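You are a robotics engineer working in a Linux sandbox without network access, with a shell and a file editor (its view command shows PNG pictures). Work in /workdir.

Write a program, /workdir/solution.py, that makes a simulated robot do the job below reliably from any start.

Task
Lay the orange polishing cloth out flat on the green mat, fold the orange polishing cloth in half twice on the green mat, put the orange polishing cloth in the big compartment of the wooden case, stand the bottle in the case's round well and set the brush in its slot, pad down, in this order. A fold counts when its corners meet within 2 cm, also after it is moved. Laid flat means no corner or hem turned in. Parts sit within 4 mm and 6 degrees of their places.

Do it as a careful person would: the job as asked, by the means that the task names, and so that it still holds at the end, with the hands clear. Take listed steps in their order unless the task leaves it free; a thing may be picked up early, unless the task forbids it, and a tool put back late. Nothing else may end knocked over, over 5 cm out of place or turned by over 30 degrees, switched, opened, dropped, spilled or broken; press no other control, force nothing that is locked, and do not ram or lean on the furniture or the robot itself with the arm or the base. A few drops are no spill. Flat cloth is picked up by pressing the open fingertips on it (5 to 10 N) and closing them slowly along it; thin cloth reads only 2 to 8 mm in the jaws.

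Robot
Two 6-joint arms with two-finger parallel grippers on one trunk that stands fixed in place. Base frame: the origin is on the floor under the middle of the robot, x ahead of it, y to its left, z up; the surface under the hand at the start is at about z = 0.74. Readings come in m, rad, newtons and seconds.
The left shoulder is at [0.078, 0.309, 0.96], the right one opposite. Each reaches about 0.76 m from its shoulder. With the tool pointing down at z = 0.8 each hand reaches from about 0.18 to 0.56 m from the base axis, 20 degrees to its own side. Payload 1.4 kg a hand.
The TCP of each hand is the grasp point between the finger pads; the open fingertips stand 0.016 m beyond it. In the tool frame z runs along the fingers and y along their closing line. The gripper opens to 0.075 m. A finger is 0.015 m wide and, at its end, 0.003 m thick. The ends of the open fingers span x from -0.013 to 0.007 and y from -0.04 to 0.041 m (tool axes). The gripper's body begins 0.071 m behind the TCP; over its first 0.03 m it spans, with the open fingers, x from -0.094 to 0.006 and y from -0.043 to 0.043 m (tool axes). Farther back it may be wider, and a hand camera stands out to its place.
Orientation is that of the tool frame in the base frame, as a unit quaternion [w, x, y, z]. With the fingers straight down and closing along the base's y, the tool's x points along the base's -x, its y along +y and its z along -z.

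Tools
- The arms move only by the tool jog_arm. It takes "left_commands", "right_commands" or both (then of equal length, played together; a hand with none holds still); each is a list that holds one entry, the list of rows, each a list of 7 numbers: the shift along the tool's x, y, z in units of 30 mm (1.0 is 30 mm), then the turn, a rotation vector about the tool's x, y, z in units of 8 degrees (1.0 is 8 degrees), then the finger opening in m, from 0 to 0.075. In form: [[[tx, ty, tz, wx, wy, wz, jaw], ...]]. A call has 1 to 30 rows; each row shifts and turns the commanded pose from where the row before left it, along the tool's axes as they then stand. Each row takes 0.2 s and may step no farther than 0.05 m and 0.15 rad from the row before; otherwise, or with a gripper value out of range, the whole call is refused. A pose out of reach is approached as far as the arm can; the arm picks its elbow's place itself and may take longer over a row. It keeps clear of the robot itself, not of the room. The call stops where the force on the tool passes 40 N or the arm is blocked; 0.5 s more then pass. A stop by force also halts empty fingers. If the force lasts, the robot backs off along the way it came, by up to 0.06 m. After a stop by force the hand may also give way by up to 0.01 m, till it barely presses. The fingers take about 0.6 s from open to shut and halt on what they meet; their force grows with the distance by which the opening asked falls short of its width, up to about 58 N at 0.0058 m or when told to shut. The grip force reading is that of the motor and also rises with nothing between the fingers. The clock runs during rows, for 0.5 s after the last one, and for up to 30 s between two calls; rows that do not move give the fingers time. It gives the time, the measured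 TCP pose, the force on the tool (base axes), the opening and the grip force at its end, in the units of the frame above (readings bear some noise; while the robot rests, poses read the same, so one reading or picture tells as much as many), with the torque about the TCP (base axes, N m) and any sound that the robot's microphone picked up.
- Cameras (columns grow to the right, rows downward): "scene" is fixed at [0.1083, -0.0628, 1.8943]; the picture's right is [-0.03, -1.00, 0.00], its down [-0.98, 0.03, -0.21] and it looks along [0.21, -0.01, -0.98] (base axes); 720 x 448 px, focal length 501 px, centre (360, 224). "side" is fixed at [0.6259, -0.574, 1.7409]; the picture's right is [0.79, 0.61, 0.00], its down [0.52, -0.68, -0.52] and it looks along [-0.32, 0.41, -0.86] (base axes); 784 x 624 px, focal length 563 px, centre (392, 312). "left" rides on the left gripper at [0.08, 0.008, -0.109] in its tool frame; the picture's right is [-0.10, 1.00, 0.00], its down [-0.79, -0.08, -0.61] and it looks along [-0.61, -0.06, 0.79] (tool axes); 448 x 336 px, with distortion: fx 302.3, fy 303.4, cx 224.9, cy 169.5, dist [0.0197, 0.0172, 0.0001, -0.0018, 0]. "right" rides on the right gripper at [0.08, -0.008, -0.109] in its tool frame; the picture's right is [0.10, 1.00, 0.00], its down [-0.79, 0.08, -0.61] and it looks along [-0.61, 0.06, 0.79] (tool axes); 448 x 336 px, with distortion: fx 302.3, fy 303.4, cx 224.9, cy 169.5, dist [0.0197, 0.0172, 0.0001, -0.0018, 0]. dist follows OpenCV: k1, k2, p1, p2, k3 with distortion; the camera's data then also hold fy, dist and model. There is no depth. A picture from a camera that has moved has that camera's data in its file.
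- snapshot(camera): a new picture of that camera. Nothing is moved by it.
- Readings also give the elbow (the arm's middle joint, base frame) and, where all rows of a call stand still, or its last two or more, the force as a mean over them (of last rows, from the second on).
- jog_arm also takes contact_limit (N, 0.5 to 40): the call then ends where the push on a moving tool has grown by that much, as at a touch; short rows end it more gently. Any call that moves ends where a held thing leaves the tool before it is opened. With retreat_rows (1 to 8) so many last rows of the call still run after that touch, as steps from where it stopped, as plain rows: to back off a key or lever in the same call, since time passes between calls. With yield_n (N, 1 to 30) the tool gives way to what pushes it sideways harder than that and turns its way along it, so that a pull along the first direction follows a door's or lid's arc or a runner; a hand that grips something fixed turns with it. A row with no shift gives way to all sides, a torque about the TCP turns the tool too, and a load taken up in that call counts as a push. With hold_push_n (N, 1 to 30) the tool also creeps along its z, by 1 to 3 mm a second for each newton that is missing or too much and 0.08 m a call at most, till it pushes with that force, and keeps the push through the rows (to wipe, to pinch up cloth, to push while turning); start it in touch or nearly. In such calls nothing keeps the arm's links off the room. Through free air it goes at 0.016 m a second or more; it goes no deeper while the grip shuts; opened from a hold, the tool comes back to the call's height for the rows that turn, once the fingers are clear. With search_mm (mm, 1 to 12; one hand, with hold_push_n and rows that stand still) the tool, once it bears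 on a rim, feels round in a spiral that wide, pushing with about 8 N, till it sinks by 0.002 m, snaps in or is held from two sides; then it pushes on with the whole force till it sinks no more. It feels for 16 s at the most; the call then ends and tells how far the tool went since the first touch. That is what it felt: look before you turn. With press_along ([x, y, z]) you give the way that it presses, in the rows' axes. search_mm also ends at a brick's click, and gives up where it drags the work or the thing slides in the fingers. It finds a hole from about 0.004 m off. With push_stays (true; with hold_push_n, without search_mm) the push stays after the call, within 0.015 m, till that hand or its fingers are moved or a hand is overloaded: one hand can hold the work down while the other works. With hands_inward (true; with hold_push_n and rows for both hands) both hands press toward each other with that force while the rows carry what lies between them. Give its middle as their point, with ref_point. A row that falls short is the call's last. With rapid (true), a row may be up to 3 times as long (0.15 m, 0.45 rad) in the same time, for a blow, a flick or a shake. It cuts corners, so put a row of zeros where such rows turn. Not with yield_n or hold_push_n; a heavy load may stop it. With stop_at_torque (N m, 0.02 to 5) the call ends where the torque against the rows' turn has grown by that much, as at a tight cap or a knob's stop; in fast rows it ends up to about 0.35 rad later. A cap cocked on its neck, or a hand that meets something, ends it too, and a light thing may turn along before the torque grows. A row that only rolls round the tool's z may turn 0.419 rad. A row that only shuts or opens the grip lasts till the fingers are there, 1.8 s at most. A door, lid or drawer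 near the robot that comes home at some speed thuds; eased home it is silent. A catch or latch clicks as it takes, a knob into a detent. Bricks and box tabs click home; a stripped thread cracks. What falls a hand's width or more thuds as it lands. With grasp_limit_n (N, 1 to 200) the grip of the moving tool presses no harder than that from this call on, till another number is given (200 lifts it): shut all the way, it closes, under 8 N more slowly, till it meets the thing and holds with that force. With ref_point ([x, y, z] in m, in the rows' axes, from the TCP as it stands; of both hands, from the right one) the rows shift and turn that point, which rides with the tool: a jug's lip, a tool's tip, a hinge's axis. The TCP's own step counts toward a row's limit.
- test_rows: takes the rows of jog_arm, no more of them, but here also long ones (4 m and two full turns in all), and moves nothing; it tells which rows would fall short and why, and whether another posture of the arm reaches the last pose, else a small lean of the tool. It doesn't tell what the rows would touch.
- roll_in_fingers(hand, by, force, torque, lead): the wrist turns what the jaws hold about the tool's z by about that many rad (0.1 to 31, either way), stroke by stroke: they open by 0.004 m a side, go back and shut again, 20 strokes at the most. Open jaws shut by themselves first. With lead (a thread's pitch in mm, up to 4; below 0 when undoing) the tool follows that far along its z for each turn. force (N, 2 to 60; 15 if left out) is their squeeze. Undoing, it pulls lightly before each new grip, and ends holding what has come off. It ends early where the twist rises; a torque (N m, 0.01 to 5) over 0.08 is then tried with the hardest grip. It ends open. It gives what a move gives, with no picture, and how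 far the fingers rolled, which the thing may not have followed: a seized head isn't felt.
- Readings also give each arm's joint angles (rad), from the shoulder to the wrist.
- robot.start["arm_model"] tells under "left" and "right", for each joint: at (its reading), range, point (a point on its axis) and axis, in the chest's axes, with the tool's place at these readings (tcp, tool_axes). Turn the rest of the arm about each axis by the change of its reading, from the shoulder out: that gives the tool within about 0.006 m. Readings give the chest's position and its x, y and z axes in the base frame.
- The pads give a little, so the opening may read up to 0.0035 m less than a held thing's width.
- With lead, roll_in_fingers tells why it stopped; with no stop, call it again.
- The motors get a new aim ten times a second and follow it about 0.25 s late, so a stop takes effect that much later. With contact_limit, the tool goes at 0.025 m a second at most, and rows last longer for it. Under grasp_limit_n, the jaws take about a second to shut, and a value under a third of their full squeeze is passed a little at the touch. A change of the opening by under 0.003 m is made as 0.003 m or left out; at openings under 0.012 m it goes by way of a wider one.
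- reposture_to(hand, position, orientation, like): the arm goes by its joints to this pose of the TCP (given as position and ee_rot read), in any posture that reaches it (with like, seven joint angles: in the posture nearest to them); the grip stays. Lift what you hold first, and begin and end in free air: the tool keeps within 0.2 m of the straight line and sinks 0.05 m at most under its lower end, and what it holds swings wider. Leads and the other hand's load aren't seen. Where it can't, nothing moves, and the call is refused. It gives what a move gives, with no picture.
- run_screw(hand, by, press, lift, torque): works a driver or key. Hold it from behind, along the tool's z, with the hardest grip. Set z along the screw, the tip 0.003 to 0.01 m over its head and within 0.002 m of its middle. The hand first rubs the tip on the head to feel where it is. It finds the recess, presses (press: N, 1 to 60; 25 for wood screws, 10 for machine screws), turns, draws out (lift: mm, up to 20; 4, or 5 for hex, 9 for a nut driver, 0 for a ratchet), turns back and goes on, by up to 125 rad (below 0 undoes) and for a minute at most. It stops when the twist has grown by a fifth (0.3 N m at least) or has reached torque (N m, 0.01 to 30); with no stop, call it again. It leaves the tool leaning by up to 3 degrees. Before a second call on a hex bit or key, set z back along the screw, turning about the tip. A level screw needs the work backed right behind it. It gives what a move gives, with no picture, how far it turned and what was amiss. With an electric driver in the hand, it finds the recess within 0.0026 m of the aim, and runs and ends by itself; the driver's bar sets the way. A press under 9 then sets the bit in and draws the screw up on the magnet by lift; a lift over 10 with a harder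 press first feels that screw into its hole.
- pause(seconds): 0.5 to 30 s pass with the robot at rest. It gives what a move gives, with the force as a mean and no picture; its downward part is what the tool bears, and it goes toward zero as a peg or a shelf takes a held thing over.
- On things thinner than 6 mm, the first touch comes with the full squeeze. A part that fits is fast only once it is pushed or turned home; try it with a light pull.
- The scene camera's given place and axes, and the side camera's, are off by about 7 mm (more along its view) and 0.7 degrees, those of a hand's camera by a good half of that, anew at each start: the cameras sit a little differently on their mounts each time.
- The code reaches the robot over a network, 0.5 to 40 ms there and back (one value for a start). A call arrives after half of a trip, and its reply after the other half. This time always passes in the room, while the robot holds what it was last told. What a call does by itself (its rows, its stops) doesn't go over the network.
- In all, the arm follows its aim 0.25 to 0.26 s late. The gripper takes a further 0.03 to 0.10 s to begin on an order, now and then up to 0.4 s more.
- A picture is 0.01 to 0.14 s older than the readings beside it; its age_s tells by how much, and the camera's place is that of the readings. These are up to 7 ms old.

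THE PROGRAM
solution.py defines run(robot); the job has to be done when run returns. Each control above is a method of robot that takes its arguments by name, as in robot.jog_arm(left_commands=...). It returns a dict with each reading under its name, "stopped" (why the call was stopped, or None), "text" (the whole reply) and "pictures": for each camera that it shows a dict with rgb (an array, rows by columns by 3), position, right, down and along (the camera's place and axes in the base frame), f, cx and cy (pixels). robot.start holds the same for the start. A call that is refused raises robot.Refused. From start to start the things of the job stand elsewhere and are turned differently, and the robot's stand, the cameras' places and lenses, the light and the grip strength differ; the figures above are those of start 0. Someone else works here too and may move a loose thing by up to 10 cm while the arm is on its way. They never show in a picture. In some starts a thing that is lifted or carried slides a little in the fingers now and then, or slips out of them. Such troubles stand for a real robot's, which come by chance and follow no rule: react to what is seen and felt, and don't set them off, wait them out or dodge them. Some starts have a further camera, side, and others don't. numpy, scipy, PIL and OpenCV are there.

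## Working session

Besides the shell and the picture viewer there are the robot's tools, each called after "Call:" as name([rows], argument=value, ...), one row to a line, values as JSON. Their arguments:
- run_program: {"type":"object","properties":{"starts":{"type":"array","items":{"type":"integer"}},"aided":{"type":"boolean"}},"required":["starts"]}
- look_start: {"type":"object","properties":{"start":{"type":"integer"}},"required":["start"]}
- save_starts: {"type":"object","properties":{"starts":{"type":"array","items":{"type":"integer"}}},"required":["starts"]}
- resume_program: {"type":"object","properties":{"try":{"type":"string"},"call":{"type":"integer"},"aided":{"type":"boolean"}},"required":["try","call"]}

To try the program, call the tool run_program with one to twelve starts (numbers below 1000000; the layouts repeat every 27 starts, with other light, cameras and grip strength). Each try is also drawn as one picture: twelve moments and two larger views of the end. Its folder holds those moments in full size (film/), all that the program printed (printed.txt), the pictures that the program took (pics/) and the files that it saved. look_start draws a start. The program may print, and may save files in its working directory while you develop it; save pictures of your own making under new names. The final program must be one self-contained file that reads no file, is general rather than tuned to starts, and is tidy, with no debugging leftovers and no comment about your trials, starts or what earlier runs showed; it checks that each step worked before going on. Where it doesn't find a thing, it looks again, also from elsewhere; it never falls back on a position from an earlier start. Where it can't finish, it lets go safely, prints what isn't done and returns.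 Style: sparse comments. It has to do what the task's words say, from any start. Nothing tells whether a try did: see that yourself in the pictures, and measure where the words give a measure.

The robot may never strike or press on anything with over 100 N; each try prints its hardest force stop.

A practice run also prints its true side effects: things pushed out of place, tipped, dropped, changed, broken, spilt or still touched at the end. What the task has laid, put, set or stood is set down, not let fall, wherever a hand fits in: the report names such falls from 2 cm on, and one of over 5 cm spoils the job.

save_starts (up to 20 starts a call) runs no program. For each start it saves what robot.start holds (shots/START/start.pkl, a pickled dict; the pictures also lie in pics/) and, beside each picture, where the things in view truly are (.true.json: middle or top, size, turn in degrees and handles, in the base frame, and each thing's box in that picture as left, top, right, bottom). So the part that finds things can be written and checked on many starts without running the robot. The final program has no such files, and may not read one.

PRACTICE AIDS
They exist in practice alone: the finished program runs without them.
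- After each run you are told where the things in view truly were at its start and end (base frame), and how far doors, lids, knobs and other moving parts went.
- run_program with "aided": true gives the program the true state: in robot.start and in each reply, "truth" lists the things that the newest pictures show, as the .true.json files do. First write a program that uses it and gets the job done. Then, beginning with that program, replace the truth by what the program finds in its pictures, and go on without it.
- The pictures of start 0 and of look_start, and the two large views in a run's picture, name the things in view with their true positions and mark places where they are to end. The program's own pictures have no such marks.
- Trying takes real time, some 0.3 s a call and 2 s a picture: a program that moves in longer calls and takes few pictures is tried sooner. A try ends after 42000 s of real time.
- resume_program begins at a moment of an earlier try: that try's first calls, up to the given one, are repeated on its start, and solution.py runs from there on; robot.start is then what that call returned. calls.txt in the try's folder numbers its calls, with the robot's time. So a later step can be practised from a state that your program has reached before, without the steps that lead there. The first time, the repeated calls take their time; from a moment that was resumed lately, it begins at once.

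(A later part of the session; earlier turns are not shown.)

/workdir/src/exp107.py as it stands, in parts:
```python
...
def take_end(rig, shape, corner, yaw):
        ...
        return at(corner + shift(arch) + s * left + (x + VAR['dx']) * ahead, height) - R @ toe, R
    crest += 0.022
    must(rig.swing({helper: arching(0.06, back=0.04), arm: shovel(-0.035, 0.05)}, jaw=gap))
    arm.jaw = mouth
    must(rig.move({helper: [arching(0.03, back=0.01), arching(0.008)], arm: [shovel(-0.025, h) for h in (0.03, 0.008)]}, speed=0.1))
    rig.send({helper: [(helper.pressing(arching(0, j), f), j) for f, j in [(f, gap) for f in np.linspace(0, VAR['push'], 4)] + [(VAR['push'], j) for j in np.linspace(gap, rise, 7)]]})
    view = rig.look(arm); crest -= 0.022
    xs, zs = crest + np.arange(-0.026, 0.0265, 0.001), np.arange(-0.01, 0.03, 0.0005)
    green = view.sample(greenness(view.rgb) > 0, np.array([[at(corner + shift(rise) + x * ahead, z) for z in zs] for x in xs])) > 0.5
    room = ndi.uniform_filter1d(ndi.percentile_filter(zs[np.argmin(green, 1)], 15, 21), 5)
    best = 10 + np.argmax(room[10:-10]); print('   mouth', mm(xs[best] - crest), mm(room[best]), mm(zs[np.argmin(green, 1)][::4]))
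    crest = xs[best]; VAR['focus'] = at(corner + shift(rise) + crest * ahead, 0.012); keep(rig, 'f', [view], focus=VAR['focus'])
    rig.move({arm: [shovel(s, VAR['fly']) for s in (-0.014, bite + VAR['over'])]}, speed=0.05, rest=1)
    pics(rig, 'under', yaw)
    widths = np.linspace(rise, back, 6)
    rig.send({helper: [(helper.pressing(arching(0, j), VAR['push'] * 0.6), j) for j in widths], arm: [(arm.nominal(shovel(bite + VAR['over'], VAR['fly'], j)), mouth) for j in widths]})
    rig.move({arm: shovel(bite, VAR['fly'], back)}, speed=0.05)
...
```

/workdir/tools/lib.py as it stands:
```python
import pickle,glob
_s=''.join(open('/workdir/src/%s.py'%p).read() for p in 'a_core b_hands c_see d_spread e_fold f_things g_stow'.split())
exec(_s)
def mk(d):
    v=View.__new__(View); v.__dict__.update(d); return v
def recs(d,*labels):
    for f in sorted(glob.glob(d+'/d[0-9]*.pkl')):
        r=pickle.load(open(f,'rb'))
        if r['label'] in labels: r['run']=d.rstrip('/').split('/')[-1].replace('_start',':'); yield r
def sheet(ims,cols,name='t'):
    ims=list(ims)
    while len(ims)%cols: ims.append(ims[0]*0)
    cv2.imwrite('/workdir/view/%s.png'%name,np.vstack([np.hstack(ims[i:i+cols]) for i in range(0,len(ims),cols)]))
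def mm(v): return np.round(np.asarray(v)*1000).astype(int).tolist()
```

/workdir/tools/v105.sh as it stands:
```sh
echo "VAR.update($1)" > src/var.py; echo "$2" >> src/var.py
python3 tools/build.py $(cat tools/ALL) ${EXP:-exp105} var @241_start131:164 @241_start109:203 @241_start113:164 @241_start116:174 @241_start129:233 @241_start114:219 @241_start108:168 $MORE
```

```bash
cd /workdir && cat src/e_fold.py && cat src/h_run.py
```

```text
# ---------------------------------------------------------------- folding and packing the cloth

FOUR_LAYERS = 0.0021
SHOVEL, BITE = 1.05, 0.026
VAR = {'push': (16,), 'n': 0, 'light': 4, 'lean': 0}  # DEV
BRINK = (-0.04, 0.07), (-0.015, 0.04), (0.03, 0.028)
Grip = namedtuple("Grip", "outs tilts gap push lead stack")
SINGLE = Grip((0.076, 0.076), (0.47, 0.47), GAP, 6, 0.0025, 0.004)
DOUBLE = Grip((0.05, 0.046), (0.47, 0.65), OPEN, 10, 0.0015, 0.006)


def unmoved(view, shape):
    """Whether a hand's camera still finds the cloth where the survey did."""
    cloth, bare = (view.sample(mask, shape.grid.points(height)) > 0.5
                   for mask, height in zip(cloth_pixels(view), (0.01, 0.002)))
    depth = shape.depth()
    steep = np.linalg.norm(shape.grid.xy - view.pos[:2], axis=-1) < 1.6 * (view.pos[2] - TABLE)
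    wrong = steep & bare & (depth > 0.012) | largest(steep & cloth) & (depth < -0.015) & (depth > -0.035)
    if wrong.sum() * shape.grid.step ** 2 > 1e-4: print('   unmoved', int(wrong.sum() * shape.grid.step ** 2 * 1e6)); _moved.append((view.__dict__, shape.mask, shape.grid.origin)); pickle.dump(_moved, open('moved.pkl', 'wb'))  # DEV
    return wrong.sum() * shape.grid.step ** 2 < 0.001


def halved(rig, places, lead):
    """Raises the ridge a little and tells whether the cloth then reaches equally far on both sides of each hand."""
    rig.move({arm: tipped(xy, 0.03, R) for arm, (xy, R) in places.items()}, speed=0.08, rest=1)
    spans = []
    for arm in places:
        view, grip, yaw = rig.look(arm), tip(arm)[:2] + lead, facing(arm.pose[1])
        for side in (1, -1):
            points = np.array([[at(grip + t * way(yaw) + s * way(yaw + side * np.pi / 2), 0.002)
                                for s in np.arange(0.05, 0.135, 0.001)] for t in np.arange(0, 0.025, 0.003)])
            spans.append(0.05 + 0.001 * np.median(view.sample(cloth_pixels(view)[0], points).sum(1)))
        keep(rig, 'tent', [view]); c = (own(rig)[:, :2] - grip) @ rot([0, 0, yaw])[:2, :2]; c = c[c[:, 0] < 0.1]; c = c[np.argsort(-c[:, 1])]; print('  [%d] tent' % rig.robot.n, arm.side[0], mm(spans[-2:]), 'true', mm(c[:, 1]), mm(c[:, 0]), 'w', mm(arm.width * 10))  # DEV
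    return np.ptp(spans) < 0.012


def take_middle(rig, shape, grip):
    """Both hands pinch the cloth's middle line, each on its own side."""
    corners = shape.box()[0]
    hems = {side: (corners[1, side] + corners[-1, side]) / 2 for side in (1, -1)}
    centre, across = (hems[1] + hems[-1]) / 2, unit(hems[1] - hems[-1])
    if grip is DOUBLE:
        across = way(shape.misfit(TURNED)[1] + np.pi / 2)
        centre = np.mean([rim(shape, centre, way(heading(across) + side * np.pi / 2)) for side in (1, -1)], 0)
    centre = (rim(shape, centre, across) + rim(shape, centre, -across)) / 2
    lead = grip.lead * way(heading(across) - np.pi / 2)
    places = {arm: (centre - lead + arm.sign * out * across, tool(heading(-arm.sign * across), tilt, arm.sign * VAR['lean'] * (grip is DOUBLE)))
              for arm, out, tilt in zip(rig.arms, grip.outs, grip.tilts)}
    if min(arm.margin(tipped(xy, 0, R)) for arm, (xy, R) in places.items()) < 0.04:
        if grip is DOUBLE:
            turn(rig, shape, TURNED, (rig.mat.local(centre)[0] - 0.01, lane(rig) + 0.02), 0.05)
        else:
            near = {arm: corners[-1, arm.sign] + 0.014 * np.array([1, -arm.sign]) for arm in rig.arms}
            stroke(rig, {arm: (xy, xy + [-0.022, 0.004]) for arm, xy in near.items()})
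        raise Setback("the cloth was out of reach")
    above = {arm: tipped(centre + arm.sign * 0.116 * across, 0.06, R) for arm, (xy, R) in places.items()}
    must(rig.swing(above, jaw=grip.gap))
    must(all(unmoved(rig.look(arm), shape) for arm in places), "the cloth has been moved")
    c0 = own(rig)[rig.order]  # DEV
    push = grip.push
    if grip is DOUBLE: push = VAR['push'][VAR['n'] % len(VAR['push'])]; VAR['n'] += 1  # DEV
    good = pinch(rig, places, grip.gap, push, ease=0.019, light=VAR['light'] if grip is DOUBLE else LIGHT)
    if grip is DOUBLE: print('  [%d] shut2 g%d e19 tilt 0' % (rig.robot.n, grip.gap * 100000 + push), *[str(mm(x)).replace(' ', '') for x in ((c0[:, :2] - centre) @ way(heading(across) + np.pi / 2), (shot(rig, rig.right, 'f') or own(rig)[rig.order] - c0)[:, :2] @ way(heading(across) + np.pi / 2), (own(rig)[rig.order] - c0)[:, :2] @ across)], 'w', mm(rig.left.width * 10) * 100 + mm(rig.right.width * 10))  # DEV
    if not (good and (halved(rig, places, lead) if grip is SINGLE else 0.0021 < rig.right.width < 0.006 and (halved(rig, places, lead) or True))):
        iron(rig, places, min(grip.gap + 0.004, OPEN), 0.4 * grip.push)
        raise Setback("the pinch missed the middle")
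    say(rig, 'pinched')  # DEV


def fold(rig, shape, grip, crease):
    """Both hands lift the cloth by its middle line and draw it over the table's edge, one half on the other."""
    mat = rig.mat
    take_middle(rig, shape, grip)
    span, (x, y) = between(rig) + 0.006, mat.local((tip(rig.left) + tip(rig.right)) / 2)

    def pose(arm, xy, height):
        R = tool(mat.yaw - arm.sign * np.pi / 2, grip.tilts[arm is rig.right])
        return tipped(xy, height, R) if arm.margin(tipped(xy, height, R)) > 0.06 else nearest(rig, arm, xy, height, R)

    def go(path, y=lane(rig), span=span, **options):
        goals = {arm: [pose(arm, mat.point(x, y + arm.sign * span / 2), height) for x, height in path] for arm in rig.arms}
        must(rig.move(goals, **options) or not rig.left.holding)

    go([(x - 0.01, 0.06), (x - 0.06, 0.14)], y, speed=0.1)
    go([(rig.edge - 0.045, 0.14)], rest=2)
    rel(rig, 'hang' + '12'[grip is DOUBLE], mat.yaw)  # DEV
    go([*[(rig.edge + s, height) for s, height in BRINK], (rig.edge + 0.075, grip.stack), (crease, grip.stack)], speed=0.12, rest=1)
    rel(rig, 'laid' + '12'[grip is DOUBLE], mat.yaw)  # DEV
    rig.left.holding = rig.right.holding = 0.0
    go([(crease + 0.012, 0.008)], speed=0.06, jaw=0.02, rest=2)
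    go([(crease + 0.022 + grip.gap / 2, 0.01), (crease + 0.032 + grip.gap / 2, 0.05)], speed=0.06, jaw=OPEN)
    rel(rig, 'free' + '12'[grip is DOUBLE], mat.yaw)  # DEV
    go([(crease, 0.08)], span=0.23)


def fold_once(rig, shape):
    ordered(rig)  # DEV
    fold(rig, shape, SINGLE, np.clip(rig.mat.local([0.48, 0])[0], -0.005, 0.05) - 0.015)


def fold_twice(rig, shape):
    fold(rig, shape, DOUBLE, -0.03 - 0.015 * remote(rig))


def turn(rig, shape, size, place, angle=np.pi / 2):
    """The right hand's open fingertips bear on the folded cloth, turn it and slide it to this place on the mat."""
    def pose(share, height):
        *xy, yaw = first + share * (last - first)
        return tipped(xy, height, tool(yaw - 0.35, 0.45))

    arm, first = rig.right, np.hstack(shape.misfit(size)[:2])
    last = np.r_[rig.mat.point(*place), rig.mat.yaw + angle]
    must(rig.swing({arm: pose(0, 0.07)}, jaw=OPEN) and unmoved(rig.look(arm), shape), "the cloth has been moved")
    must(rig.move({arm: [pose(0, height) for height in (0.03, 0.006)]}, speed=0.12))
    rig.send({arm: [(arm.pressing(pose(share, 0), 4), OPEN) for share in np.r_[0, 0, np.linspace(0, 1.07, 19), 1.07, 1]]})
    rig.move({arm: [pose(1, height) for height in (0.01, 0.04)]}, speed=0.12)
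    rel(rig, 'turned', rig.mat.yaw)  # DEV


def turn_strip(rig, shape):
    turn(rig, shape, STRIP, (-0.015 - 0.02 * remote(rig), lane(rig)), np.pi / 2 + 0.1)


def turn_square(rig, shape):
    turn(rig, shape, SQUARE, (-0.045, -0.005))


def rim(shape, centre, outward):
    """The middle of the outline's side that faces this way."""
    d = shape.ring - centre
    far = (d @ outward)[(np.abs(cross(d, outward)) < 0.03) & (d @ outward > 0.03)]
    must(len(far), "the cloth has been moved")
    return centre + np.median(far) * outward


def scoop(rig, shape):
    """The right hand pins the folded cloth while a finger of the left one slides under its crease. Unlike a pinch,
    this takes all layers and does not shift them."""
    arm, pin = rig.arms
    centre, yaw, _ = shape.misfit(SQUARE)
    outward, R = way(yaw + np.pi / 2), tool(yaw, 0, -SHOVEL)
    crease = rim(shape, centre, outward)

    def shovel(out, height, width=0.04, push=0):
        toe = np.array([-0.003, width / 2 + 0.003, TIP])
        pose = at(crease + out * outward, height) - R @ toe, R
        return (arm.pressing(pose, push, toe), width) if push else pose

    def pinning(height):
        return tipped(crease - 0.085 * outward, height, tool(yaw + np.pi / 2, 0.45))

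    must(arm.margin(shovel(-BITE, 0)) > 0.03, "the cloth is out of reach")
    must(rig.swing({arm: shovel(0.04, 0.07), pin: pinning(0.07)}, jaw=OPEN))
    must(unmoved(rig.look(pin), shape), "the cloth has been moved")
    arm.jaw = 0.04
    must(rig.move({arm: [shovel(0.015, h) for h in (0.03, 0.008)], pin: [pinning(h) for h in (0.03, 0.008)]}, speed=0.1))
    rig.send({pin: [(pin.pressing(pinning(0.003), 4), OPEN)],
              arm: [shovel(out, 0, push=1.5) for out in np.r_[0.015, 0.015, np.linspace(0.015, -BITE, 6), -BITE]]})
    rel(rig, 'under', yaw + np.pi / 2, arm); shot(rig, pin, 'f')  # DEV
    rig.send({arm: [(arm.nominal(shovel(-BITE, 0.002, width)), width) for width in (0.03, 0.02, 0.01, 0, 0, 0)]})
    rig.move({pin: [pinning(h) for h in (0.01, 0.05)]}, speed=0.12)
    rig.park(pin)
    rel(rig, 'wedged 0 w%d' % (arm.width * 1e4), yaw + np.pi / 2, arm)  # DEV
    if not (clasps(arm) and arm.width > FOUR_LAYERS):
        unclasp(rig, [arm], 0.012)
        rig.move({arm: [shovel(0.01, h, 0.012) for h in (0.004, 0.04)]}, speed=0.1)
        raise Setback("the left hand did not get under all layers")
    return crease - BITE * outward


def tow(rig, arm, tilt, path, speed=0.1):
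    """Draws the cloth by the crease in the jaws through (x, y, height, lean); the hand turns as the cloth trails."""
    last, course, poses = np.r_[tip(arm), path[0][3]], facing(arm.aim[1]) + arm.sign * np.pi / 2, []
    for stop in path:
        for *xy, height, lean in np.linspace(last, stop, int(norm(stop[:3] - last[:3]) / 0.018) + 2)[1:]:
            course = heading(xy - last[:2] + 0.08 * way(course))
            poses.append(nearest(rig, arm, xy, height, tool(course - arm.sign * np.pi / 2, tilt, -arm.sign * lean)))
            last = np.r_[xy, height, lean]
    must(rig.move({arm: poses}, speed=speed))


def pack(rig, shape):
    """The left hand tows the cloth over the case's rim into the bay; hanging free, its layers would fan out."""
    arm, case = rig.left, rig.case
    grip, tilt = scoop(rig, shape), 0
    path = (-0.185, 0.048, 0.9), (-0.05, 0.048, 0.7), (0.0, 0.034, 0.6), (0.046, 0.022, 0.5)
    tow(rig, arm, tilt, [np.r_[grip + [0, 0.03], 0.025, SHOVEL],
                         *(np.r_[case.point(BAY + [0, s]), height, lean] for s, height, lean in path)])
    yaw = heading(case.R[:, 1]) - np.pi / 2
    rel(rig, 'bay', yaw + np.pi / 2, arm)  # DEV
    unclasp(rig, [arm], 0.018)
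    rig.move({arm: [nearest(rig, arm, case.point(BAY + [0, s]), height, tool(yaw, tilt, -lean))
                    for s, height, lean in ((0.06, 0.028, 0.3), (0.07, 0.06, 0.3), (0.06, 0.1, 0.3))]}, speed=0.08)


def on_case(rig):
    """The cloth in or on the case, whose wood is of its hue but darker."""
    rig.left.jaw = OPEN
    view = inspect(rig, rig.left, at(rig.case.point(BAY), FLOOR), 0.24)
    keep(rig, 'bay', [view])  # DEV
    return Shape([view], Grid(rig.case.point((0, 0)), 0.24, 0.001), height=FLOOR + 0.004, dimmest=-0.55)


def is_packed(rig):
    shape = on_case(rig)
    if shape.area > 0.001: print('   bay', spreadof(rig), mm(shape.misfit(SQUARE)[2]), mm(np.ptp(shape.ring, axis=0)), mm(np.abs([rig.case.local(xy) - BAY for xy in shape.ring]).max(0)))  # DEV
    return shape.fits(SQUARE, 0.014) and max(np.abs(rig.case.local(xy) - BAY).max() for xy in shape.ring) < 0.083


def fetch(rig):
    """Takes hold of the cloth if it lies in the case or on top of it."""
    arm = rig.left
    for _ in range(3):
        rig.park()
        on_table = survey(rig).area
        shape = on_case(rig)
        in_bay = np.abs((shape.grid.xy - rig.case.point(BAY)) @ rig.case.R[:2, :2]).max(-1) < 0.045
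        if shape.area > 0.001 and shape.depth()[in_bay].max() > 0.02:
            spot = shape.deepest(in_bay), FLOOR
        elif shape.area > 0.001 and on_table < 0.003 and shape.depth().max() > 0.015:
            spot = shape.deepest(), RIM
        else:
            return False
        if take_top(rig, [arm], *spot):
            return True
        release(rig, [arm])
    return False


def advance(rig, step, shape, size, within):
    """Tries the step as long as the cloth's outline is of this size; returns the outline that comes of it."""
    for _ in range(4):
        must(shape.fits(size, within), "the cloth lies askew")
        done = False
        try:
            step(rig, shape)
            done = True
        except Setback as setback:
            print('  setback', step.__name__, setback)  # DEV
            must(not any(arm.holding for arm in rig.arms), setback)
        release(rig, rig.arms)
        shape = survey(rig)
        say(rig, step.__name__ + ' %s' % (mm([shape.misfit(z)[2] for z in (FLAT, STRIP, TURNED, SQUARE)]) if shape.area > 0.001 else None))  # DEV
        if done:
            return shape
    raise Setback("the hands did not get hold of the cloth")


def is_square(rig, shape):
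    view = inspect(rig, rig.right, at(shape.centre), 0.2)
    rig.park()
    keep(rig, 'sq', [view])  # DEV
    shape = Shape([view], Grid(shape.centre, 0.14, 0.001), rig.obstacles, 0.005)
    if shape.area > 0.001: print('   square', spreadof(rig), mm(shape.misfit(SQUARE)[2]), mm(cv2.minAreaRect(shape.ring.astype(np.float32))[1]))  # DEV
    return shape.fits(SQUARE, 0.016)


def fold_and_pack(rig, shape):
    shape = advance(rig, fold_once, shape, FLAT, 0.012)
    shape = advance(rig, turn_strip, shape, STRIP, 0.014)
    shape = advance(rig, fold_twice, shape, TURNED, 0.016)
    shape = advance(rig, turn_square, shape, SQUARE, 0.03)
    must(shape.area > 0.001 and is_square(rig, shape), "the corners do not meet")
    locate_case(rig)
    advance(rig, pack, shape, SQUARE, 0.03)
    must(is_packed(rig), "the cloth does not lie folded in the case")


def put_cloth_away(rig):
    for attempt in range(12):
        try:
            return fold_and_pack(rig, spread(rig, attempt > 0))
        except Setback as setback:
            print("Spreading the cloth anew:", setback)
        if not any(arm.holding for arm in rig.arms):
            fetch(rig)
    raise Failed("the cloth would not stay folded")


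# ---------------------------------------------------------------- the job

def job(rig):
    """Yields what is still to be done, before each step."""
    yield "the cloth, the bottle and the brush"
    rig.calibrate()
    locate_case(rig)
    say(rig, 'cal')  # DEV
    put_cloth_away(rig)
    yield "the bottle and the brush"
    stow(rig, Bottle)
    yield "the brush"
    stow(rig, Brush)
    yield "the bottle"
    if not is_stowed(rig, Bottle):
        stow(rig, Bottle)
    yield "the cloth"
    must(is_packed(rig), "it no longer lies folded in the case")


def run(robot):
    rig, left_over = Rig(robot), None
    try:
        for left_over in job(rig):
            pass
        print("The cloth, the bottle and the brush are in the case.")
    except (Failed, robot.Refused) as trouble:
        print("Not put away: %s (%s)." % (left_over, trouble))
    for finish in (put_down, put_down):
        with suppress(Failed, robot.Refused):
            return finish(rig)
```

```bash
cd /workdir && sed -i 's/greenness(view.rgb) > 0/greenness(view.rgb)[0] > 0/' src/exp107.py && EXP=exp107 sh tools/v105.sh "past=0" "TRIALS=[dict(),dict(over=0.012),dict(gam=0,rise=0.048),dict(gam=0.35,rise=0.04),dict(over=0.008)]"; cat src/dev.py; cat src/b_hands.py
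```

```text
TWICE fold_twice

# ---- DEV
import pickle, base64, time as _time
np.set_printoptions(precision=3, suppress=True, linewidth=170)
import builtins
def print(*a, **k):
    with open('log.txt', 'a') as f: builtins.print(*a, file=f, **k)
LIMIT = 600
class Spy:
    def __init__(s, robot):
        s.r = robot; s.start = robot.start; s.Refused = robot.Refused; s.truth = {}; s.n = 0; s.t = 0
        s.note(robot.start)
    def note(s, r):
        for x in r.get('truth', []): s.truth[x['name']] = x
        s.t = r.get('time', s.t)
    def __getattr__(s, k):
        def f(**kw):
            if s.t > LIMIT: raise Failed('dev limit')
            r = getattr(s.r, k)(**kw); s.n += 1; s.note(r)
            if k == 'jog_arm':
                for l in r['text'].split('\n'):
                    if 'out of reach' in l: print('   !', s.n, l[:170])
                if r['stopped'] and 'contact_limit' not in kw: print('   ! stopped', s.n, r['stopped'][11:90], [f.name for f in __import__('traceback').extract_stack()][-5:-2], r['left_wrist_force'], r['right_wrist_force'], r['left_position'], r['right_position'])
            return r
        return f
def tru(rig, P):
    P = np.array(P, float); m = np.array(rig.robot.truth['green mat']['top'])
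    P[..., :2] = (P[..., :2] - m[:2]) @ rig.mat.R[:2, :2].T + rig.mat.centre
    return P
def own(rig): return tru(rig, rig.robot.truth['orange polishing cloth']['own_corners'])
def mm(v): return np.round(np.asarray(v) * 1000).astype(int).tolist()
_states = {}
def checkpoint(rig, **extra):
    _states[rig.robot.n] = dict(mat=(rig.mat.centre, rig.mat.yaw), fixed=rig.fixed, wood=rig.wood, obstacles=rig.obstacles, case=rig.case and (rig.case.p, rig.case.R), extra=extra, truth=dict(rig.robot.truth),
        arms=[(a.error, a.command, a.jaw, a.holding, a.body) for a in rig.arms])
    pickle.dump(_states, open('state.pkl', 'wb'))
def say(rig, what, look=False, **extra):
    if look: keep(rig, what, rig.overview()[::-1])
    checkpoint(rig, **extra)
    t = rig.robot.truth.get('orange polishing cloth')
    if t is None or what in ('over', 'stowed', 'cal'): print('[%d %.0fs] %s' % (rig.robot.n, rig.robot.t, what)); return
    print('[%d %.0fs] %s open %.2f top %d' % (rig.robot.n, rig.robot.t, what, t['lies_open'], 1000 * (t['top_z'] - TABLE)),
          str(mm(own(rig) - at(rig.mat.centre))).replace(' ', ''), 'w', mm([a.width * 10 for a in rig.arms]))
    if t['top_z'] < 0.7: raise Failed('fell')
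def begin(robot):
    rig = Rig(Spy(robot))
    if RESUME:
        now = np.r_[rig.left.reading[0], rig.right.reading[0]]
        def off(z):
            a, b = z[1]['truth'].get('orange polishing cloth'), rig.robot.truth.get('orange polishing cloth')
            return norm(np.r_[z[1]['arms'][0][1][0], z[1]['arms'][1][1][0]] - now) + (norm(np.array(a['own_corners']) - b['own_corners']) if b else 0)
        n, s = min(pickle.loads(base64.b64decode(RESUME)), key=off)
        if 'orange polishing cloth' not in rig.robot.truth:
            rig.robot.snapshot(camera='scene'); n, s = min(pickle.loads(base64.b64decode(RESUME)), key=off); n += 1
        rig.mat = Mat(*s['mat']); rig.fixed = s['fixed']; rig.robot.n = n
        rig.robot.truth = {**s['truth'], **rig.robot.truth}
        for a, z in zip(rig.arms, s['arms']): a.error, a.command, a.jaw, a.holding, a.body = z
        for a in rig.arms: a.error = np.r_[a.error, 0, 0, 0][:20]; a.holding *= not (a.holding < 0.001 and a.width > 0.015)
        rig.wood, rig.obstacles = s['wood'], s['obstacles']
        rig.order = s.get('order', [0, 1, 2, 3]); rig.extra = s['extra']; rig.edge = -0.185
        if s.get('case'): rig.case = Case(*s['case'])
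        if not any(a.holding for a in rig.arms) and all(tip(a)[2] > 0.15 for a in rig.arms):
            for a in rig.arms: a.astray = True; a.command = a.nominal(rig.home(a))
            rig.park()
    else:
        rig.calibrate(); say(rig, 'cal')
    return rig
real_run = run
def spreadof(rig):
    c = own(rig); return '%d/%d' % (mm(np.linalg.norm(c[:, None, :2] - c[:, :2], axis=2).max()), mm(np.linalg.norm(c[:, None] - c, axis=2).max()))
def run(robot):
    try: main(robot)
    except Exception:
        import traceback; print('EXC', traceback.format_exc().strip().split('\n')[-1], [(f.name, f.lineno) for f in traceback.extract_tb(__import__('sys').exc_info()[2])][1:-2])
_data = []; _moved = []
def keep(rig, label, views, **extra):
    t = rig.robot.truth.get('orange polishing cloth')
    _data.append(dict(label=label, n=rig.robot.n, views=[dict(v.__dict__) for v in views], mat=(rig.mat.centre, rig.mat.yaw), own=own(rig) if t else None,
                      truth=dict(rig.robot.truth), tips=[tip(a) if a.holding else None for a in rig.arms], **extra))
    pickle.dump(_data[-1], open('d%03d.pkl' % len(_data), 'wb'))
def tell(rig, what, thing, view=None):
    name = {'Bottle': 'cleaner bottle', 'Brush': 'record brush', 'Case': 'wooden case'}[type(thing).__name__]
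    t = rig.robot.truth.get(name)
    if view is not None: keep(rig, what, [view], thing=(type(thing).__name__, thing.p, thing.R))
    if t is None: print('  [%d] %s %s' % (rig.robot.n, what, name), mm(thing.p), 's%.2f' % thing.score); return
    c = thing.p + thing.R[:, 2] * {'Bottle': 0.049, 'Brush': 0.015, 'Case': 0.018}[type(thing).__name__]
    T = tru(rig, t['centre'])
    cs = rig.robot.truth.get('wooden case')
    print('  [%d] %-9s %-6s err %s s%.2f tilt %.1f/%s yaw %.1f/%s' % (rig.robot.n, what, name.split()[-1], np.round((c - T) * 1000, 1), thing.score, np.degrees(np.arccos(min(1, thing.R[2, 2]))), t['tilt'],
          np.degrees(heading(thing.R[:, 0]) - rig.mat.yaw), t['yaw'] + 90), 'in case', mm(np.array(t['centre']) - [*cs['centre'][:2], TABLE]) if cs else '')
def shot(rig, arm, label): keep(rig, label, [rig.look(arm)])
def all3(rig, label, third='side'):
    for cam in (rig.left, rig.right, third if third in rig.fixed else 'scene'): shot(rig, cam, label)
def closeups(rig, what):
    rig.park(); views = rig.overview()[::-1]
    c = at(tru(rig, rig.robot.truth['orange polishing cloth']['centre']))
    keep(rig, what, views + [inspect(rig, rig.left, c, 0.17)])
    rig.park(); say(rig, what)

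def rel(rig, name, yaw, cam=None):
    shot(rig, cam or rig.right, 'f'); checkpoint(rig); c = own(rig); Rz = rot([0, 0, yaw])
    c = c[getattr(rig, 'order', [0, 1, 2, 3])]
    print('  [%d] %-6s' % (rig.robot.n, name), spreadof(rig), str(mm(((c[1:] - c[0]) @ Rz))).replace(' ', ''), 'b', mm([*rig.mat.local(c[0]), c[0, 2] - TABLE]))
def ordered(rig):
    c = rig.mat.local(own(rig)); c -= c.mean(0)
    rig.order = [int(np.argmax(c @ k)) for k in ((1, 1), (-1, 1), (-1, -1), (1, -1))]
def gauge(rig, what):
    if not rig.robot.truth: return
    rig.robot.snapshot(camera='side' if 'side' in rig.fixed else 'scene'); c = own(rig)
    print('   gauge', what, '%d' % (100 * np.linalg.norm(c[:, None] - c, axis=2).sum() / 2 / 1.708), 'low', mm(c[:, 2].min() - TABLE))


# ---------------------------------------------------------------- fingertips on the table

POINT = np.array([0.005, 0, TIP])
HULL = np.array([[0.115, 0.03, -0.085], [0.115, -0.03, -0.085], [-0.094, 0.043, -0.071],
                 [-0.094, -0.043, -0.071], [0.006, 0.043, -0.071], [0.006, -0.043, -0.071]])
BALLS = np.array([[-0.01, 0, -0.035, 0.028], [-0.045, 0, -0.1, 0.055], [-0.045, 0, -0.165, 0.067],
                  [-0.05, 0, -0.23, 0.065], [0.085, 0, -0.11, 0.035]])
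ROLL = 1.8
GAP = 0.046
LIGHT = 0.3


def tipped(xy, height, R):
    """The pose that puts the fingertips at this place."""
    return at(xy, height) - R @ POINT, R


def tip(arm):
    p, R = arm.pose
    return p + R @ POINT - at([0, 0])


def facing(R):
    """The yaw of an orientation, whatever its lean."""
    axis = np.cross(R[:, 2], -UP)
    upright = rot(unit(axis) * np.arctan2(norm(axis), -R[2, 2])) @ R
    return heading(-upright[:, 0])


def clearance(rig, pose):
    """How far the gripper's body and camera keep off the table, the things on it and the trunk."""
    p, R = pose
    hull = p + HULL @ R.T - at([0, 0])
    gaps = hull[:, 2]
    for centre, half, top in rig.obstacles:
        gaps = np.minimum(gaps, np.maximum((np.abs(hull[:, :2] - centre) - half).max(1) - 0.012, hull[:, 2] - top))
    wrist, lens = p + R @ WRIST, p + R @ BALLS[4, :3]
    return np.array([gaps.min() - 0.008, max(wrist[0] - 0.22, wrist[2] - 1.03),
                     max(lens[0] - 0.2, lens[2] - 0.93, abs(lens[1]) - 0.38)])


def clear(rig, pose):
    return clearance(rig, pose).min() > 0


def apart(poses):
    """The gap between the two hands."""
    sets = []
    for arm, (p, R) in poses.items():
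        pivots = arm.chain(arm.joints((p, R))[0])[1]
        sets.append((np.vstack([p + BALLS[:, :3] @ R.T, pivots[3], (pivots[2] + pivots[3]) / 2]),
                     np.r_[BALLS[:, 3], 0.053, 0.045]))
    (a, ra), (b, rb) = sets
    return (np.linalg.norm(a[:, None] - b, axis=2) - ra[:, None] - rb).min()


def rollable(arm, xy, yaw):
    return arm.bearing(xy) + np.clip(wrap(yaw - arm.bearing(xy)), -ROLL, ROLL)


def reach(rig, arm, xy, height, yaw, least=0.0, skew=0.0):
    """Fingertips at this place, leaning by `least` or as much more as is needed; `skew` keeps the wrist to its side."""
    out = arm.bearing(xy) - arm.sign * skew
    axis = np.array([np.sin(out), -np.cos(out), 0])
    upright, best = tool(rollable(arm, xy, yaw)), None
    for tilt in np.r_[np.arange(least, 1.45, 0.04), np.arange(least - 0.04, -0.6, -0.04)]:
        pose = tipped(xy, height, rot(tilt * axis) @ upright)
        margin = arm.margin(pose) if clear(rig, pose) else -9
        if margin > 0.12:
            return pose
        if best is None or margin > best[0]:
            best = margin, pose
    return best[1]


def nearest(rig, arm, xy, height, R, beside=None):
    """Fingertips at this place, the tool turned from R no more than joints, trunk and the other hand's pose demand."""
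    ideal = tipped(xy, height, R)
    shift, turned = arm.nominal(ideal)[0] - ideal[0], arm.nominal(ideal)[1]

    def misses(change):
        pose = tipped(xy, height, rot(change) @ R)
        room = apart({arm: pose, rig.other(arm): beside}) - 0.03 if beside else 0
        slack = arm.joints((pose[0] + shift, rot(change) @ turned))[1] - 0.12
        return np.r_[change * [1, 1, 1.5], 15 * np.minimum(np.r_[slack, 6 * clearance(rig, pose), 6 * room], 0)]

    return tipped(xy, height, rot(least_squares(misses, np.zeros(3), xtol=1e-3).x) @ R)


def carry(rig, paths, speed=0.2, least=0.3, skew=0.0, **options):
    """Takes fingertips through waypoints (x, y, height, yaw); `least` and `skew` hold for both hands, or come in pairs."""
    least, skew = (dict(zip(rig.arms, np.broadcast_to(value, 2))) for value in (least, skew))
    last = {arm: np.r_[arm.aim[0] + arm.aim[1] @ POINT - at([0, 0]), facing(arm.aim[1])] for arm in paths}
    tilt = {arm: np.arccos(min(1, -arm.aim[1][2, 2])) for arm in paths}
    goals = {arm: [] for arm in paths}
    for i in range(max(len(path) for path in paths.values())):
        ends = {arm: np.array(path[min(i, len(path) - 1)], float) for arm, path in paths.items()}
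        for arm in paths:
            for w in (last[arm], ends[arm]):
                w[3] = rollable(arm, w, w[3])
        count = max(max(norm(ends[a][:3] - last[a][:3]) / (0.2 * speed), abs(ends[a][3] - last[a][3]) / 0.11)
                    for a in paths)
        count = max(1, int(np.ceil(count)))
        for arm, k in product(paths, range(count)):
            w = last[arm] + (ends[arm] - last[arm]) * (k + 1) / count
            tilt[arm] += np.clip(least[arm] - tilt[arm], -0.07, 0.07)
            goals[arm].append(reach(rig, arm, w[:2], w[2], w[3], tilt[arm], skew[arm]))
        last = ends
    return rig.move(goals, speed=0.21, **options)


def pinch_tool(rig, arm, xy, ridge, slack=0.7, least=0.0, beside=None, flips=(0, np.pi)):
    """An orientation that sets both fingertips down, about `ridge` running between them, or None."""
    out, other = arm.bearing(xy), rig.other(arm)
    options = product(flips, np.linspace(-slack, slack, 2 * int(slack / 0.1) + 1), np.arange(least, 0.66, 0.05))
    options = sorted(options, key=lambda o: 2 * abs(o[1]) + 1.2 * o[2] + 0.3 * abs(wrap(ridge + o[0] + o[1] - out)))
    for (margin, room), (flip, turn, tilt) in product(((0.1, 0.04), (0.1, 0.015), (0.04, 0.015)), options):
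        yaw = ridge + flip + turn
        if abs(wrap(yaw - out)) < ROLL + 0.15 * (len(flips) == 1):
            R = tool(yaw, tilt * np.sign(np.cos(yaw - out)))
            low = tipped(xy, 0, R)
            if (arm.margin(low) > margin and arm.margin(tipped(xy, 0.03, R)) > margin - 0.02 and clear(rig, low)
                    and apart({arm: low, other: beside or other.aim}) > room):
                return R
    return None


def hover(rig, places, gap, height=0.07):
    """Holds each hand over its place so that its camera has the place in sight."""
    poses = {}
    for arm, (xy, R) in places.items():
        sight = R @ unit([-0.36, 0, 1])
        p = at(xy) - R @ arm.lens
        poses[arm] = p + sight * (TABLE + height - (p + R @ POINT)[2]) / sight[2], R
        if arm.margin(poses[arm]) < 0.02 or not clear(rig, poses[arm]):
            poses[arm] = reach(rig, arm, xy, height, facing(R), np.arccos(min(1, -R[2, 2])))
    return rig.swing(poses, jaw=gap)


def pinch(rig, places, gap=GAP, push=6.0, floor=0.0, ease=0.0, light=LIGHT):
    """Each arm presses its open fingertips on the cloth at its (xy, orientation) and shuts them.
    At the opening `ease` they stop pressing: the ridge then stands, and stays in their middle."""
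    def bear(steps):
        rig.send({arm: [(arm.pressing(tipped(xy, floor, R), force), jaw) for force, jaw in steps]
                  for arm, (xy, R) in places.items()})
        if gap > 0.07: print('   jog', *['%s x%.1f z%.1f l%.1f' % (a.side[0], 1e3 * (tip(a)[0] - xy[0]), 1e3 * tip(a)[2], np.degrees(rotvec(a.pose[1] @ R.T)[1])) for a, (xy, R) in places.items()])  # DEV

    down = {arm: [tipped(xy, floor + h, R) for h in (0.03, 0.008)] for arm, (xy, R) in places.items()}
    if not rig.move(down, speed=0.12, jaw=gap):
        return None
    bear([(force, gap) for force in np.linspace(0, push, 4)])
    if ease:
        bear([(push, jaw) for jaw in np.linspace(gap, ease, int((gap - ease) / 0.005) + 1)[1:]] + [(light, ease)] * 3)
        bear([(light, jaw) for jaw in np.linspace(ease, 0, 5)[1:]])
    else:
        rig.grip(list(places), 0, 4 if gap < 0.061 and push < 9 else 12)
    rig.move({arm: tipped(xy, floor + 0.015, R) for arm, (xy, R) in places.items()}, speed=0.1)
    return all([clasps(arm) for arm in places])


def clasps(arm):
    """Whether there is cloth in the shut jaws; if so, each move from now on watches that it stays."""
    arm.holding = 0.0007 if arm.width > 0.0007 else 0.0
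    return bool(arm.holding)


def unclasp(rig, arms, gap):
    for arm in arms:
        arm.holding = 0.0
    rig.grip(arms, gap, 2)


def back_off(rig, arms):
    """Draws each hand back along its fingers and up."""
    poses = {arm: arm.aim for arm in arms if tip(arm)[2] < 0.13}
    if poses:
        rig.swing({arm: (p - 0.04 * R[:, 2] + UP * max(0.01, 0.06 - tip(arm)[2]), R) for arm, (p, R) in poses.items()})


def let_go(rig, arms, gap=0.025):
    unclasp(rig, arms, gap)
    back_off(rig, arms)


def iron(rig, places, gap, push):
    """Undoes a pinch: the fingertips bear lightly on the cloth and spread it as they open."""
    rig.move({arm: tipped(xy, 0.006, R) for arm, (xy, R) in places.items()}, speed=0.1)
    for arm in places:
        arm.holding = 0.0
    rig.send({arm: [(arm.pressing(tipped(xy, 0, R), push), t * gap) for t in (0, 0, 0.25, 0.5, 0.75, 1, 1)]
              for arm, (xy, R) in places.items()})
    rig.move({arm: [tipped(xy, h, R) for h in (0.01, 0.04)] for arm, (xy, R) in places.items()}, speed=0.12)


def stroke(rig, strokes):
    """Each arm sets its shut fingertips on the cloth and drags it along its (from, to)."""
    def along(arm, share, height):
        start, end = strokes[arm]
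        return nearest(rig, arm, start + (end - start) * share, height, tools[arm])

    tools = {}
    for arm, (start, end) in strokes.items():
        far = max(start, end, key=lambda xy: norm(xy - arm.base))
        yaw = arm.bearing(far) - 1.5 * arm.sign * (norm(far - arm.base) > 0.57)
        tools[arm] = reach(rig, arm, far, 0.01, yaw, 0.3)[1]
    above = {arm: reach(rig, arm, strokes[arm][0], 0.06, facing(R), np.arccos(-R[2, 2])) for arm, R in tools.items()}
    stages = above, *({arm: along(arm, share, 0) for arm in tools} for share in (0, 1))
    must(min(map(apart, stages)) > 0.015, "there is no room for both hands")
    must(rig.swing(above, jaw=0))
    must(rig.move({arm: [along(arm, 0, height) for height in (0.03, 0.006)] for arm in tools}, speed=0.12))
    count = 1 + int(max(norm(end - start) for start, end in strokes.values()) / 0.01)
    shares = np.r_[0, 0, np.arange(1, count + 1) / count, 1]
    must(rig.send({arm: [(arm.pressing(along(arm, t, 0), 3.0), 0) for t in shares] for arm in tools}))
    rig.move({arm: [along(arm, 1, height) for height in (0.01, 0.03)] for arm in tools}, speed=0.12)
    rig.park()
```

Call:
resume_program(try="241_start131", call=164, aided=true)

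```text
start 131: the program ran to its end; ended at 438 s after 128 calls; force stops 0; side effects: none; picture: runs/257_start131/film.png
truly, at the start (base frame, m): orange polishing cloth middle [0.549, -0.384, 0.758], its own corners [[0.539, -0.275, 0.741], [0.559, -0.36, 0.741], [0.628, -0.461, 0.741], [0.475, -0.386, 0.741]], 28% lying open; green mat top [0.525, -0.105, 0.74], turned -90.0 degrees; big compartment of the wooden case top [0.485, 0.248, 0.75], turned -90.0 degrees; cleaner bottle middle [0.525, 0.476, 0.789], turned 106.0 degrees; record brush middle [0.449, 0.382, 0.76], turned -81.0 degrees; cleaning job tray middle [0.485, 0.26, 0.747], turned -90.0 degrees; wooden case middle [0.485, 0.218, 0.758], turned -90.0 degrees
truly, at the end (base frame, m): orange polishing cloth middle [0.454, -0.024, 0.744], its own corners [[0.403, 0.053, 0.741], [0.399, 0.027, 0.741], [0.4, 0.031, 0.741], [0.395, 0.035, 0.741]], 28% lying open; green mat top [0.525, -0.105, 0.74], turned -90.0 degrees; big compartment of the wooden case top [0.485, 0.248, 0.75], turned -90.0 degrees; cleaner bottle middle [0.525, 0.476, 0.789], turned 106.0 degrees; record brush middle [0.449, 0.382, 0.76], turned -81.0 degrees; cleaning job tray middle [0.485, 0.26, 0.747], turned -90.0 degrees; wooden case middle [0.485, 0.218, 0.758], turned -90.0 degrees; channel one fader middle [0.484, -0.748, 0.789], slid to 0.0 (shut 0.0, open 0.07)
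truly, parts that move: channel one fader slides from 0 (shut) to 70 (open) mm: 0 at the start, 0 to 0 on the way, 0 at the end
```

```bash
cd /workdir && cat runs/257_start131/log.txt && G=1 python3 tools/fp.py f 6 300 257_start131:0:9999
```

```text
{}
   mouth -7 3 [3, 3, 3, 3, 4, 6, 7, 5, 3, 2, 0, -1, -2, -2]
   under tip [-78, -62, 22, 401] [[-21,-27,-21],[-22,-27,-22]]
   back  tip [-90, -63, 22, 401] [[-17,-28,-21],[-18,-28,-22]]
   shut  tip [-94, -68, 16, 0] [[-19,-23,-15],[-18,-24,-15]]
  corner [-129, -92] goal [-129, 157]
   up    tip [-95, 34, 95, 0] [[-24,-129,-92],[-23,-130,-93]]
[192 290s] laid open 0.51 top 10 [[-124,-96,4],[-128,152,8],[-130,155,4],[-125,-96,4]] w [655, 139]
{'over': 0.012}
   mouth -16 6 [6, 7, 9, 9, 7, 4, 2, 0, -1, -1, -1, -1, -2, -3]
   under tip [-82, -59, 22, 396] [[-19,-30,-21],[-20,-31,-22]]
   back  tip [-92, -65, 25, 398] [[-19,-28,-24],[-20,-28,-25]]
   shut  tip [-98, -76, 12, 22] [[-23,-15,-5],[-25,-14,-6]]
  corner [-125, -97] goal [-128, 150]
   up    tip [-100, 27, 97, 22] [[-26,-5,10],[-26,-7,12]]
[215 325s] laid open 0.51 top 11 [[-123,-103,2],[-127,143,8],[-129,146,4],[-124,-103,1]] w [660, 142]
{'gam': 0, 'rise': 0.048}
   mouth -16 7 [11, 10, 10, 10, 7, 5, 3, 2, 2, 2, 2, 2, 2, 1]
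   under tip [-87, -81, 22, 401] [[-21,-21,-21],[-22,-20,-22]]
   back  tip [-99, -79, 22, 401] [[-18,-23,-21],[-19,-22,-22]]
   shut  tip [-98, -85, 13, 19] [[-29,-18,-10],[-27,-20,-10]]
  corner [-125, -107] goal [-129, 147]
   up    tip [-99, 20, 96, 19] [[-29,-17,12],[-27,-16,16]]
[238 360s] laid open 0.51 top 15 [[-128,-107,2],[-126,142,8],[-127,146,4],[-126,-110,1]] w [662, 139]
{'gam': 0.35, 'rise': 0.04}
   mouth -16 6 [9, 9, 8, 7, 7, 5, 3, 1, 0, -1, -2, -3, -3, -4]
   under tip [-85, -78, 22, 398] [[-23,-21,-21],[-21,-24,-22]]
   back  tip [-100, -81, 22, 398] [[-21,-25,-21],[-18,-28,-22]]
   shut  tip [-100, -89, 14, 22] [[-29,-17,-3],[-21,-20,-12]]
  corner [-129, -111] goal [-126, 142]
   up    tip [-99, 12, 95, 19] [[-31,0,17],[-29,-2,16]]
[261 395s] laid open 0.50 top 13 [[-126,-116,2],[-125,134,8],[-126,137,4],[-126,-116,1]] w [658, 142]
{'over': 0.008}
   mouth -16 5 [9, 9, 10, 8, 6, 3, 1, 0, 0, 0, 0, 0, -1, -1]
   under tip [-84, -86, 22, 401] [[-15,-28,-21],[-16,-28,-22]]
   back  tip [-98, -89, 25, 401] [[-16,-31,-24],[-14,-28,-25]]
   shut  tip [-100, -96, 14, 19] [[-31,-14,18],[-26,-19,-5]]
  corner [-129, -117] goal [-126, 136]
   up    tip [-98, 7, 97, 19] [[-29,15,19],[-28,-9,16]]
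   over  tip [-96, 97, 58, 19] [[-30,14,18],[-28,-11,16]]
   down  tip [-93, 113, 21, 19] [[-30,13,20],[-20,-9,19]]
   open  tip [-97, 122, 16, 199] [[-24,23,12],[-28,15,3]]
  [286] free2  26/26 [[-1,-4,0],[3,22,0],[-5,4,0]] b [-125, 136, 1]
[289 431s] laid open 0.28 top 21 [[-123,157,1],[-127,131,1],[-126,135,1],[-131,139,1]] w [660, 199]
```

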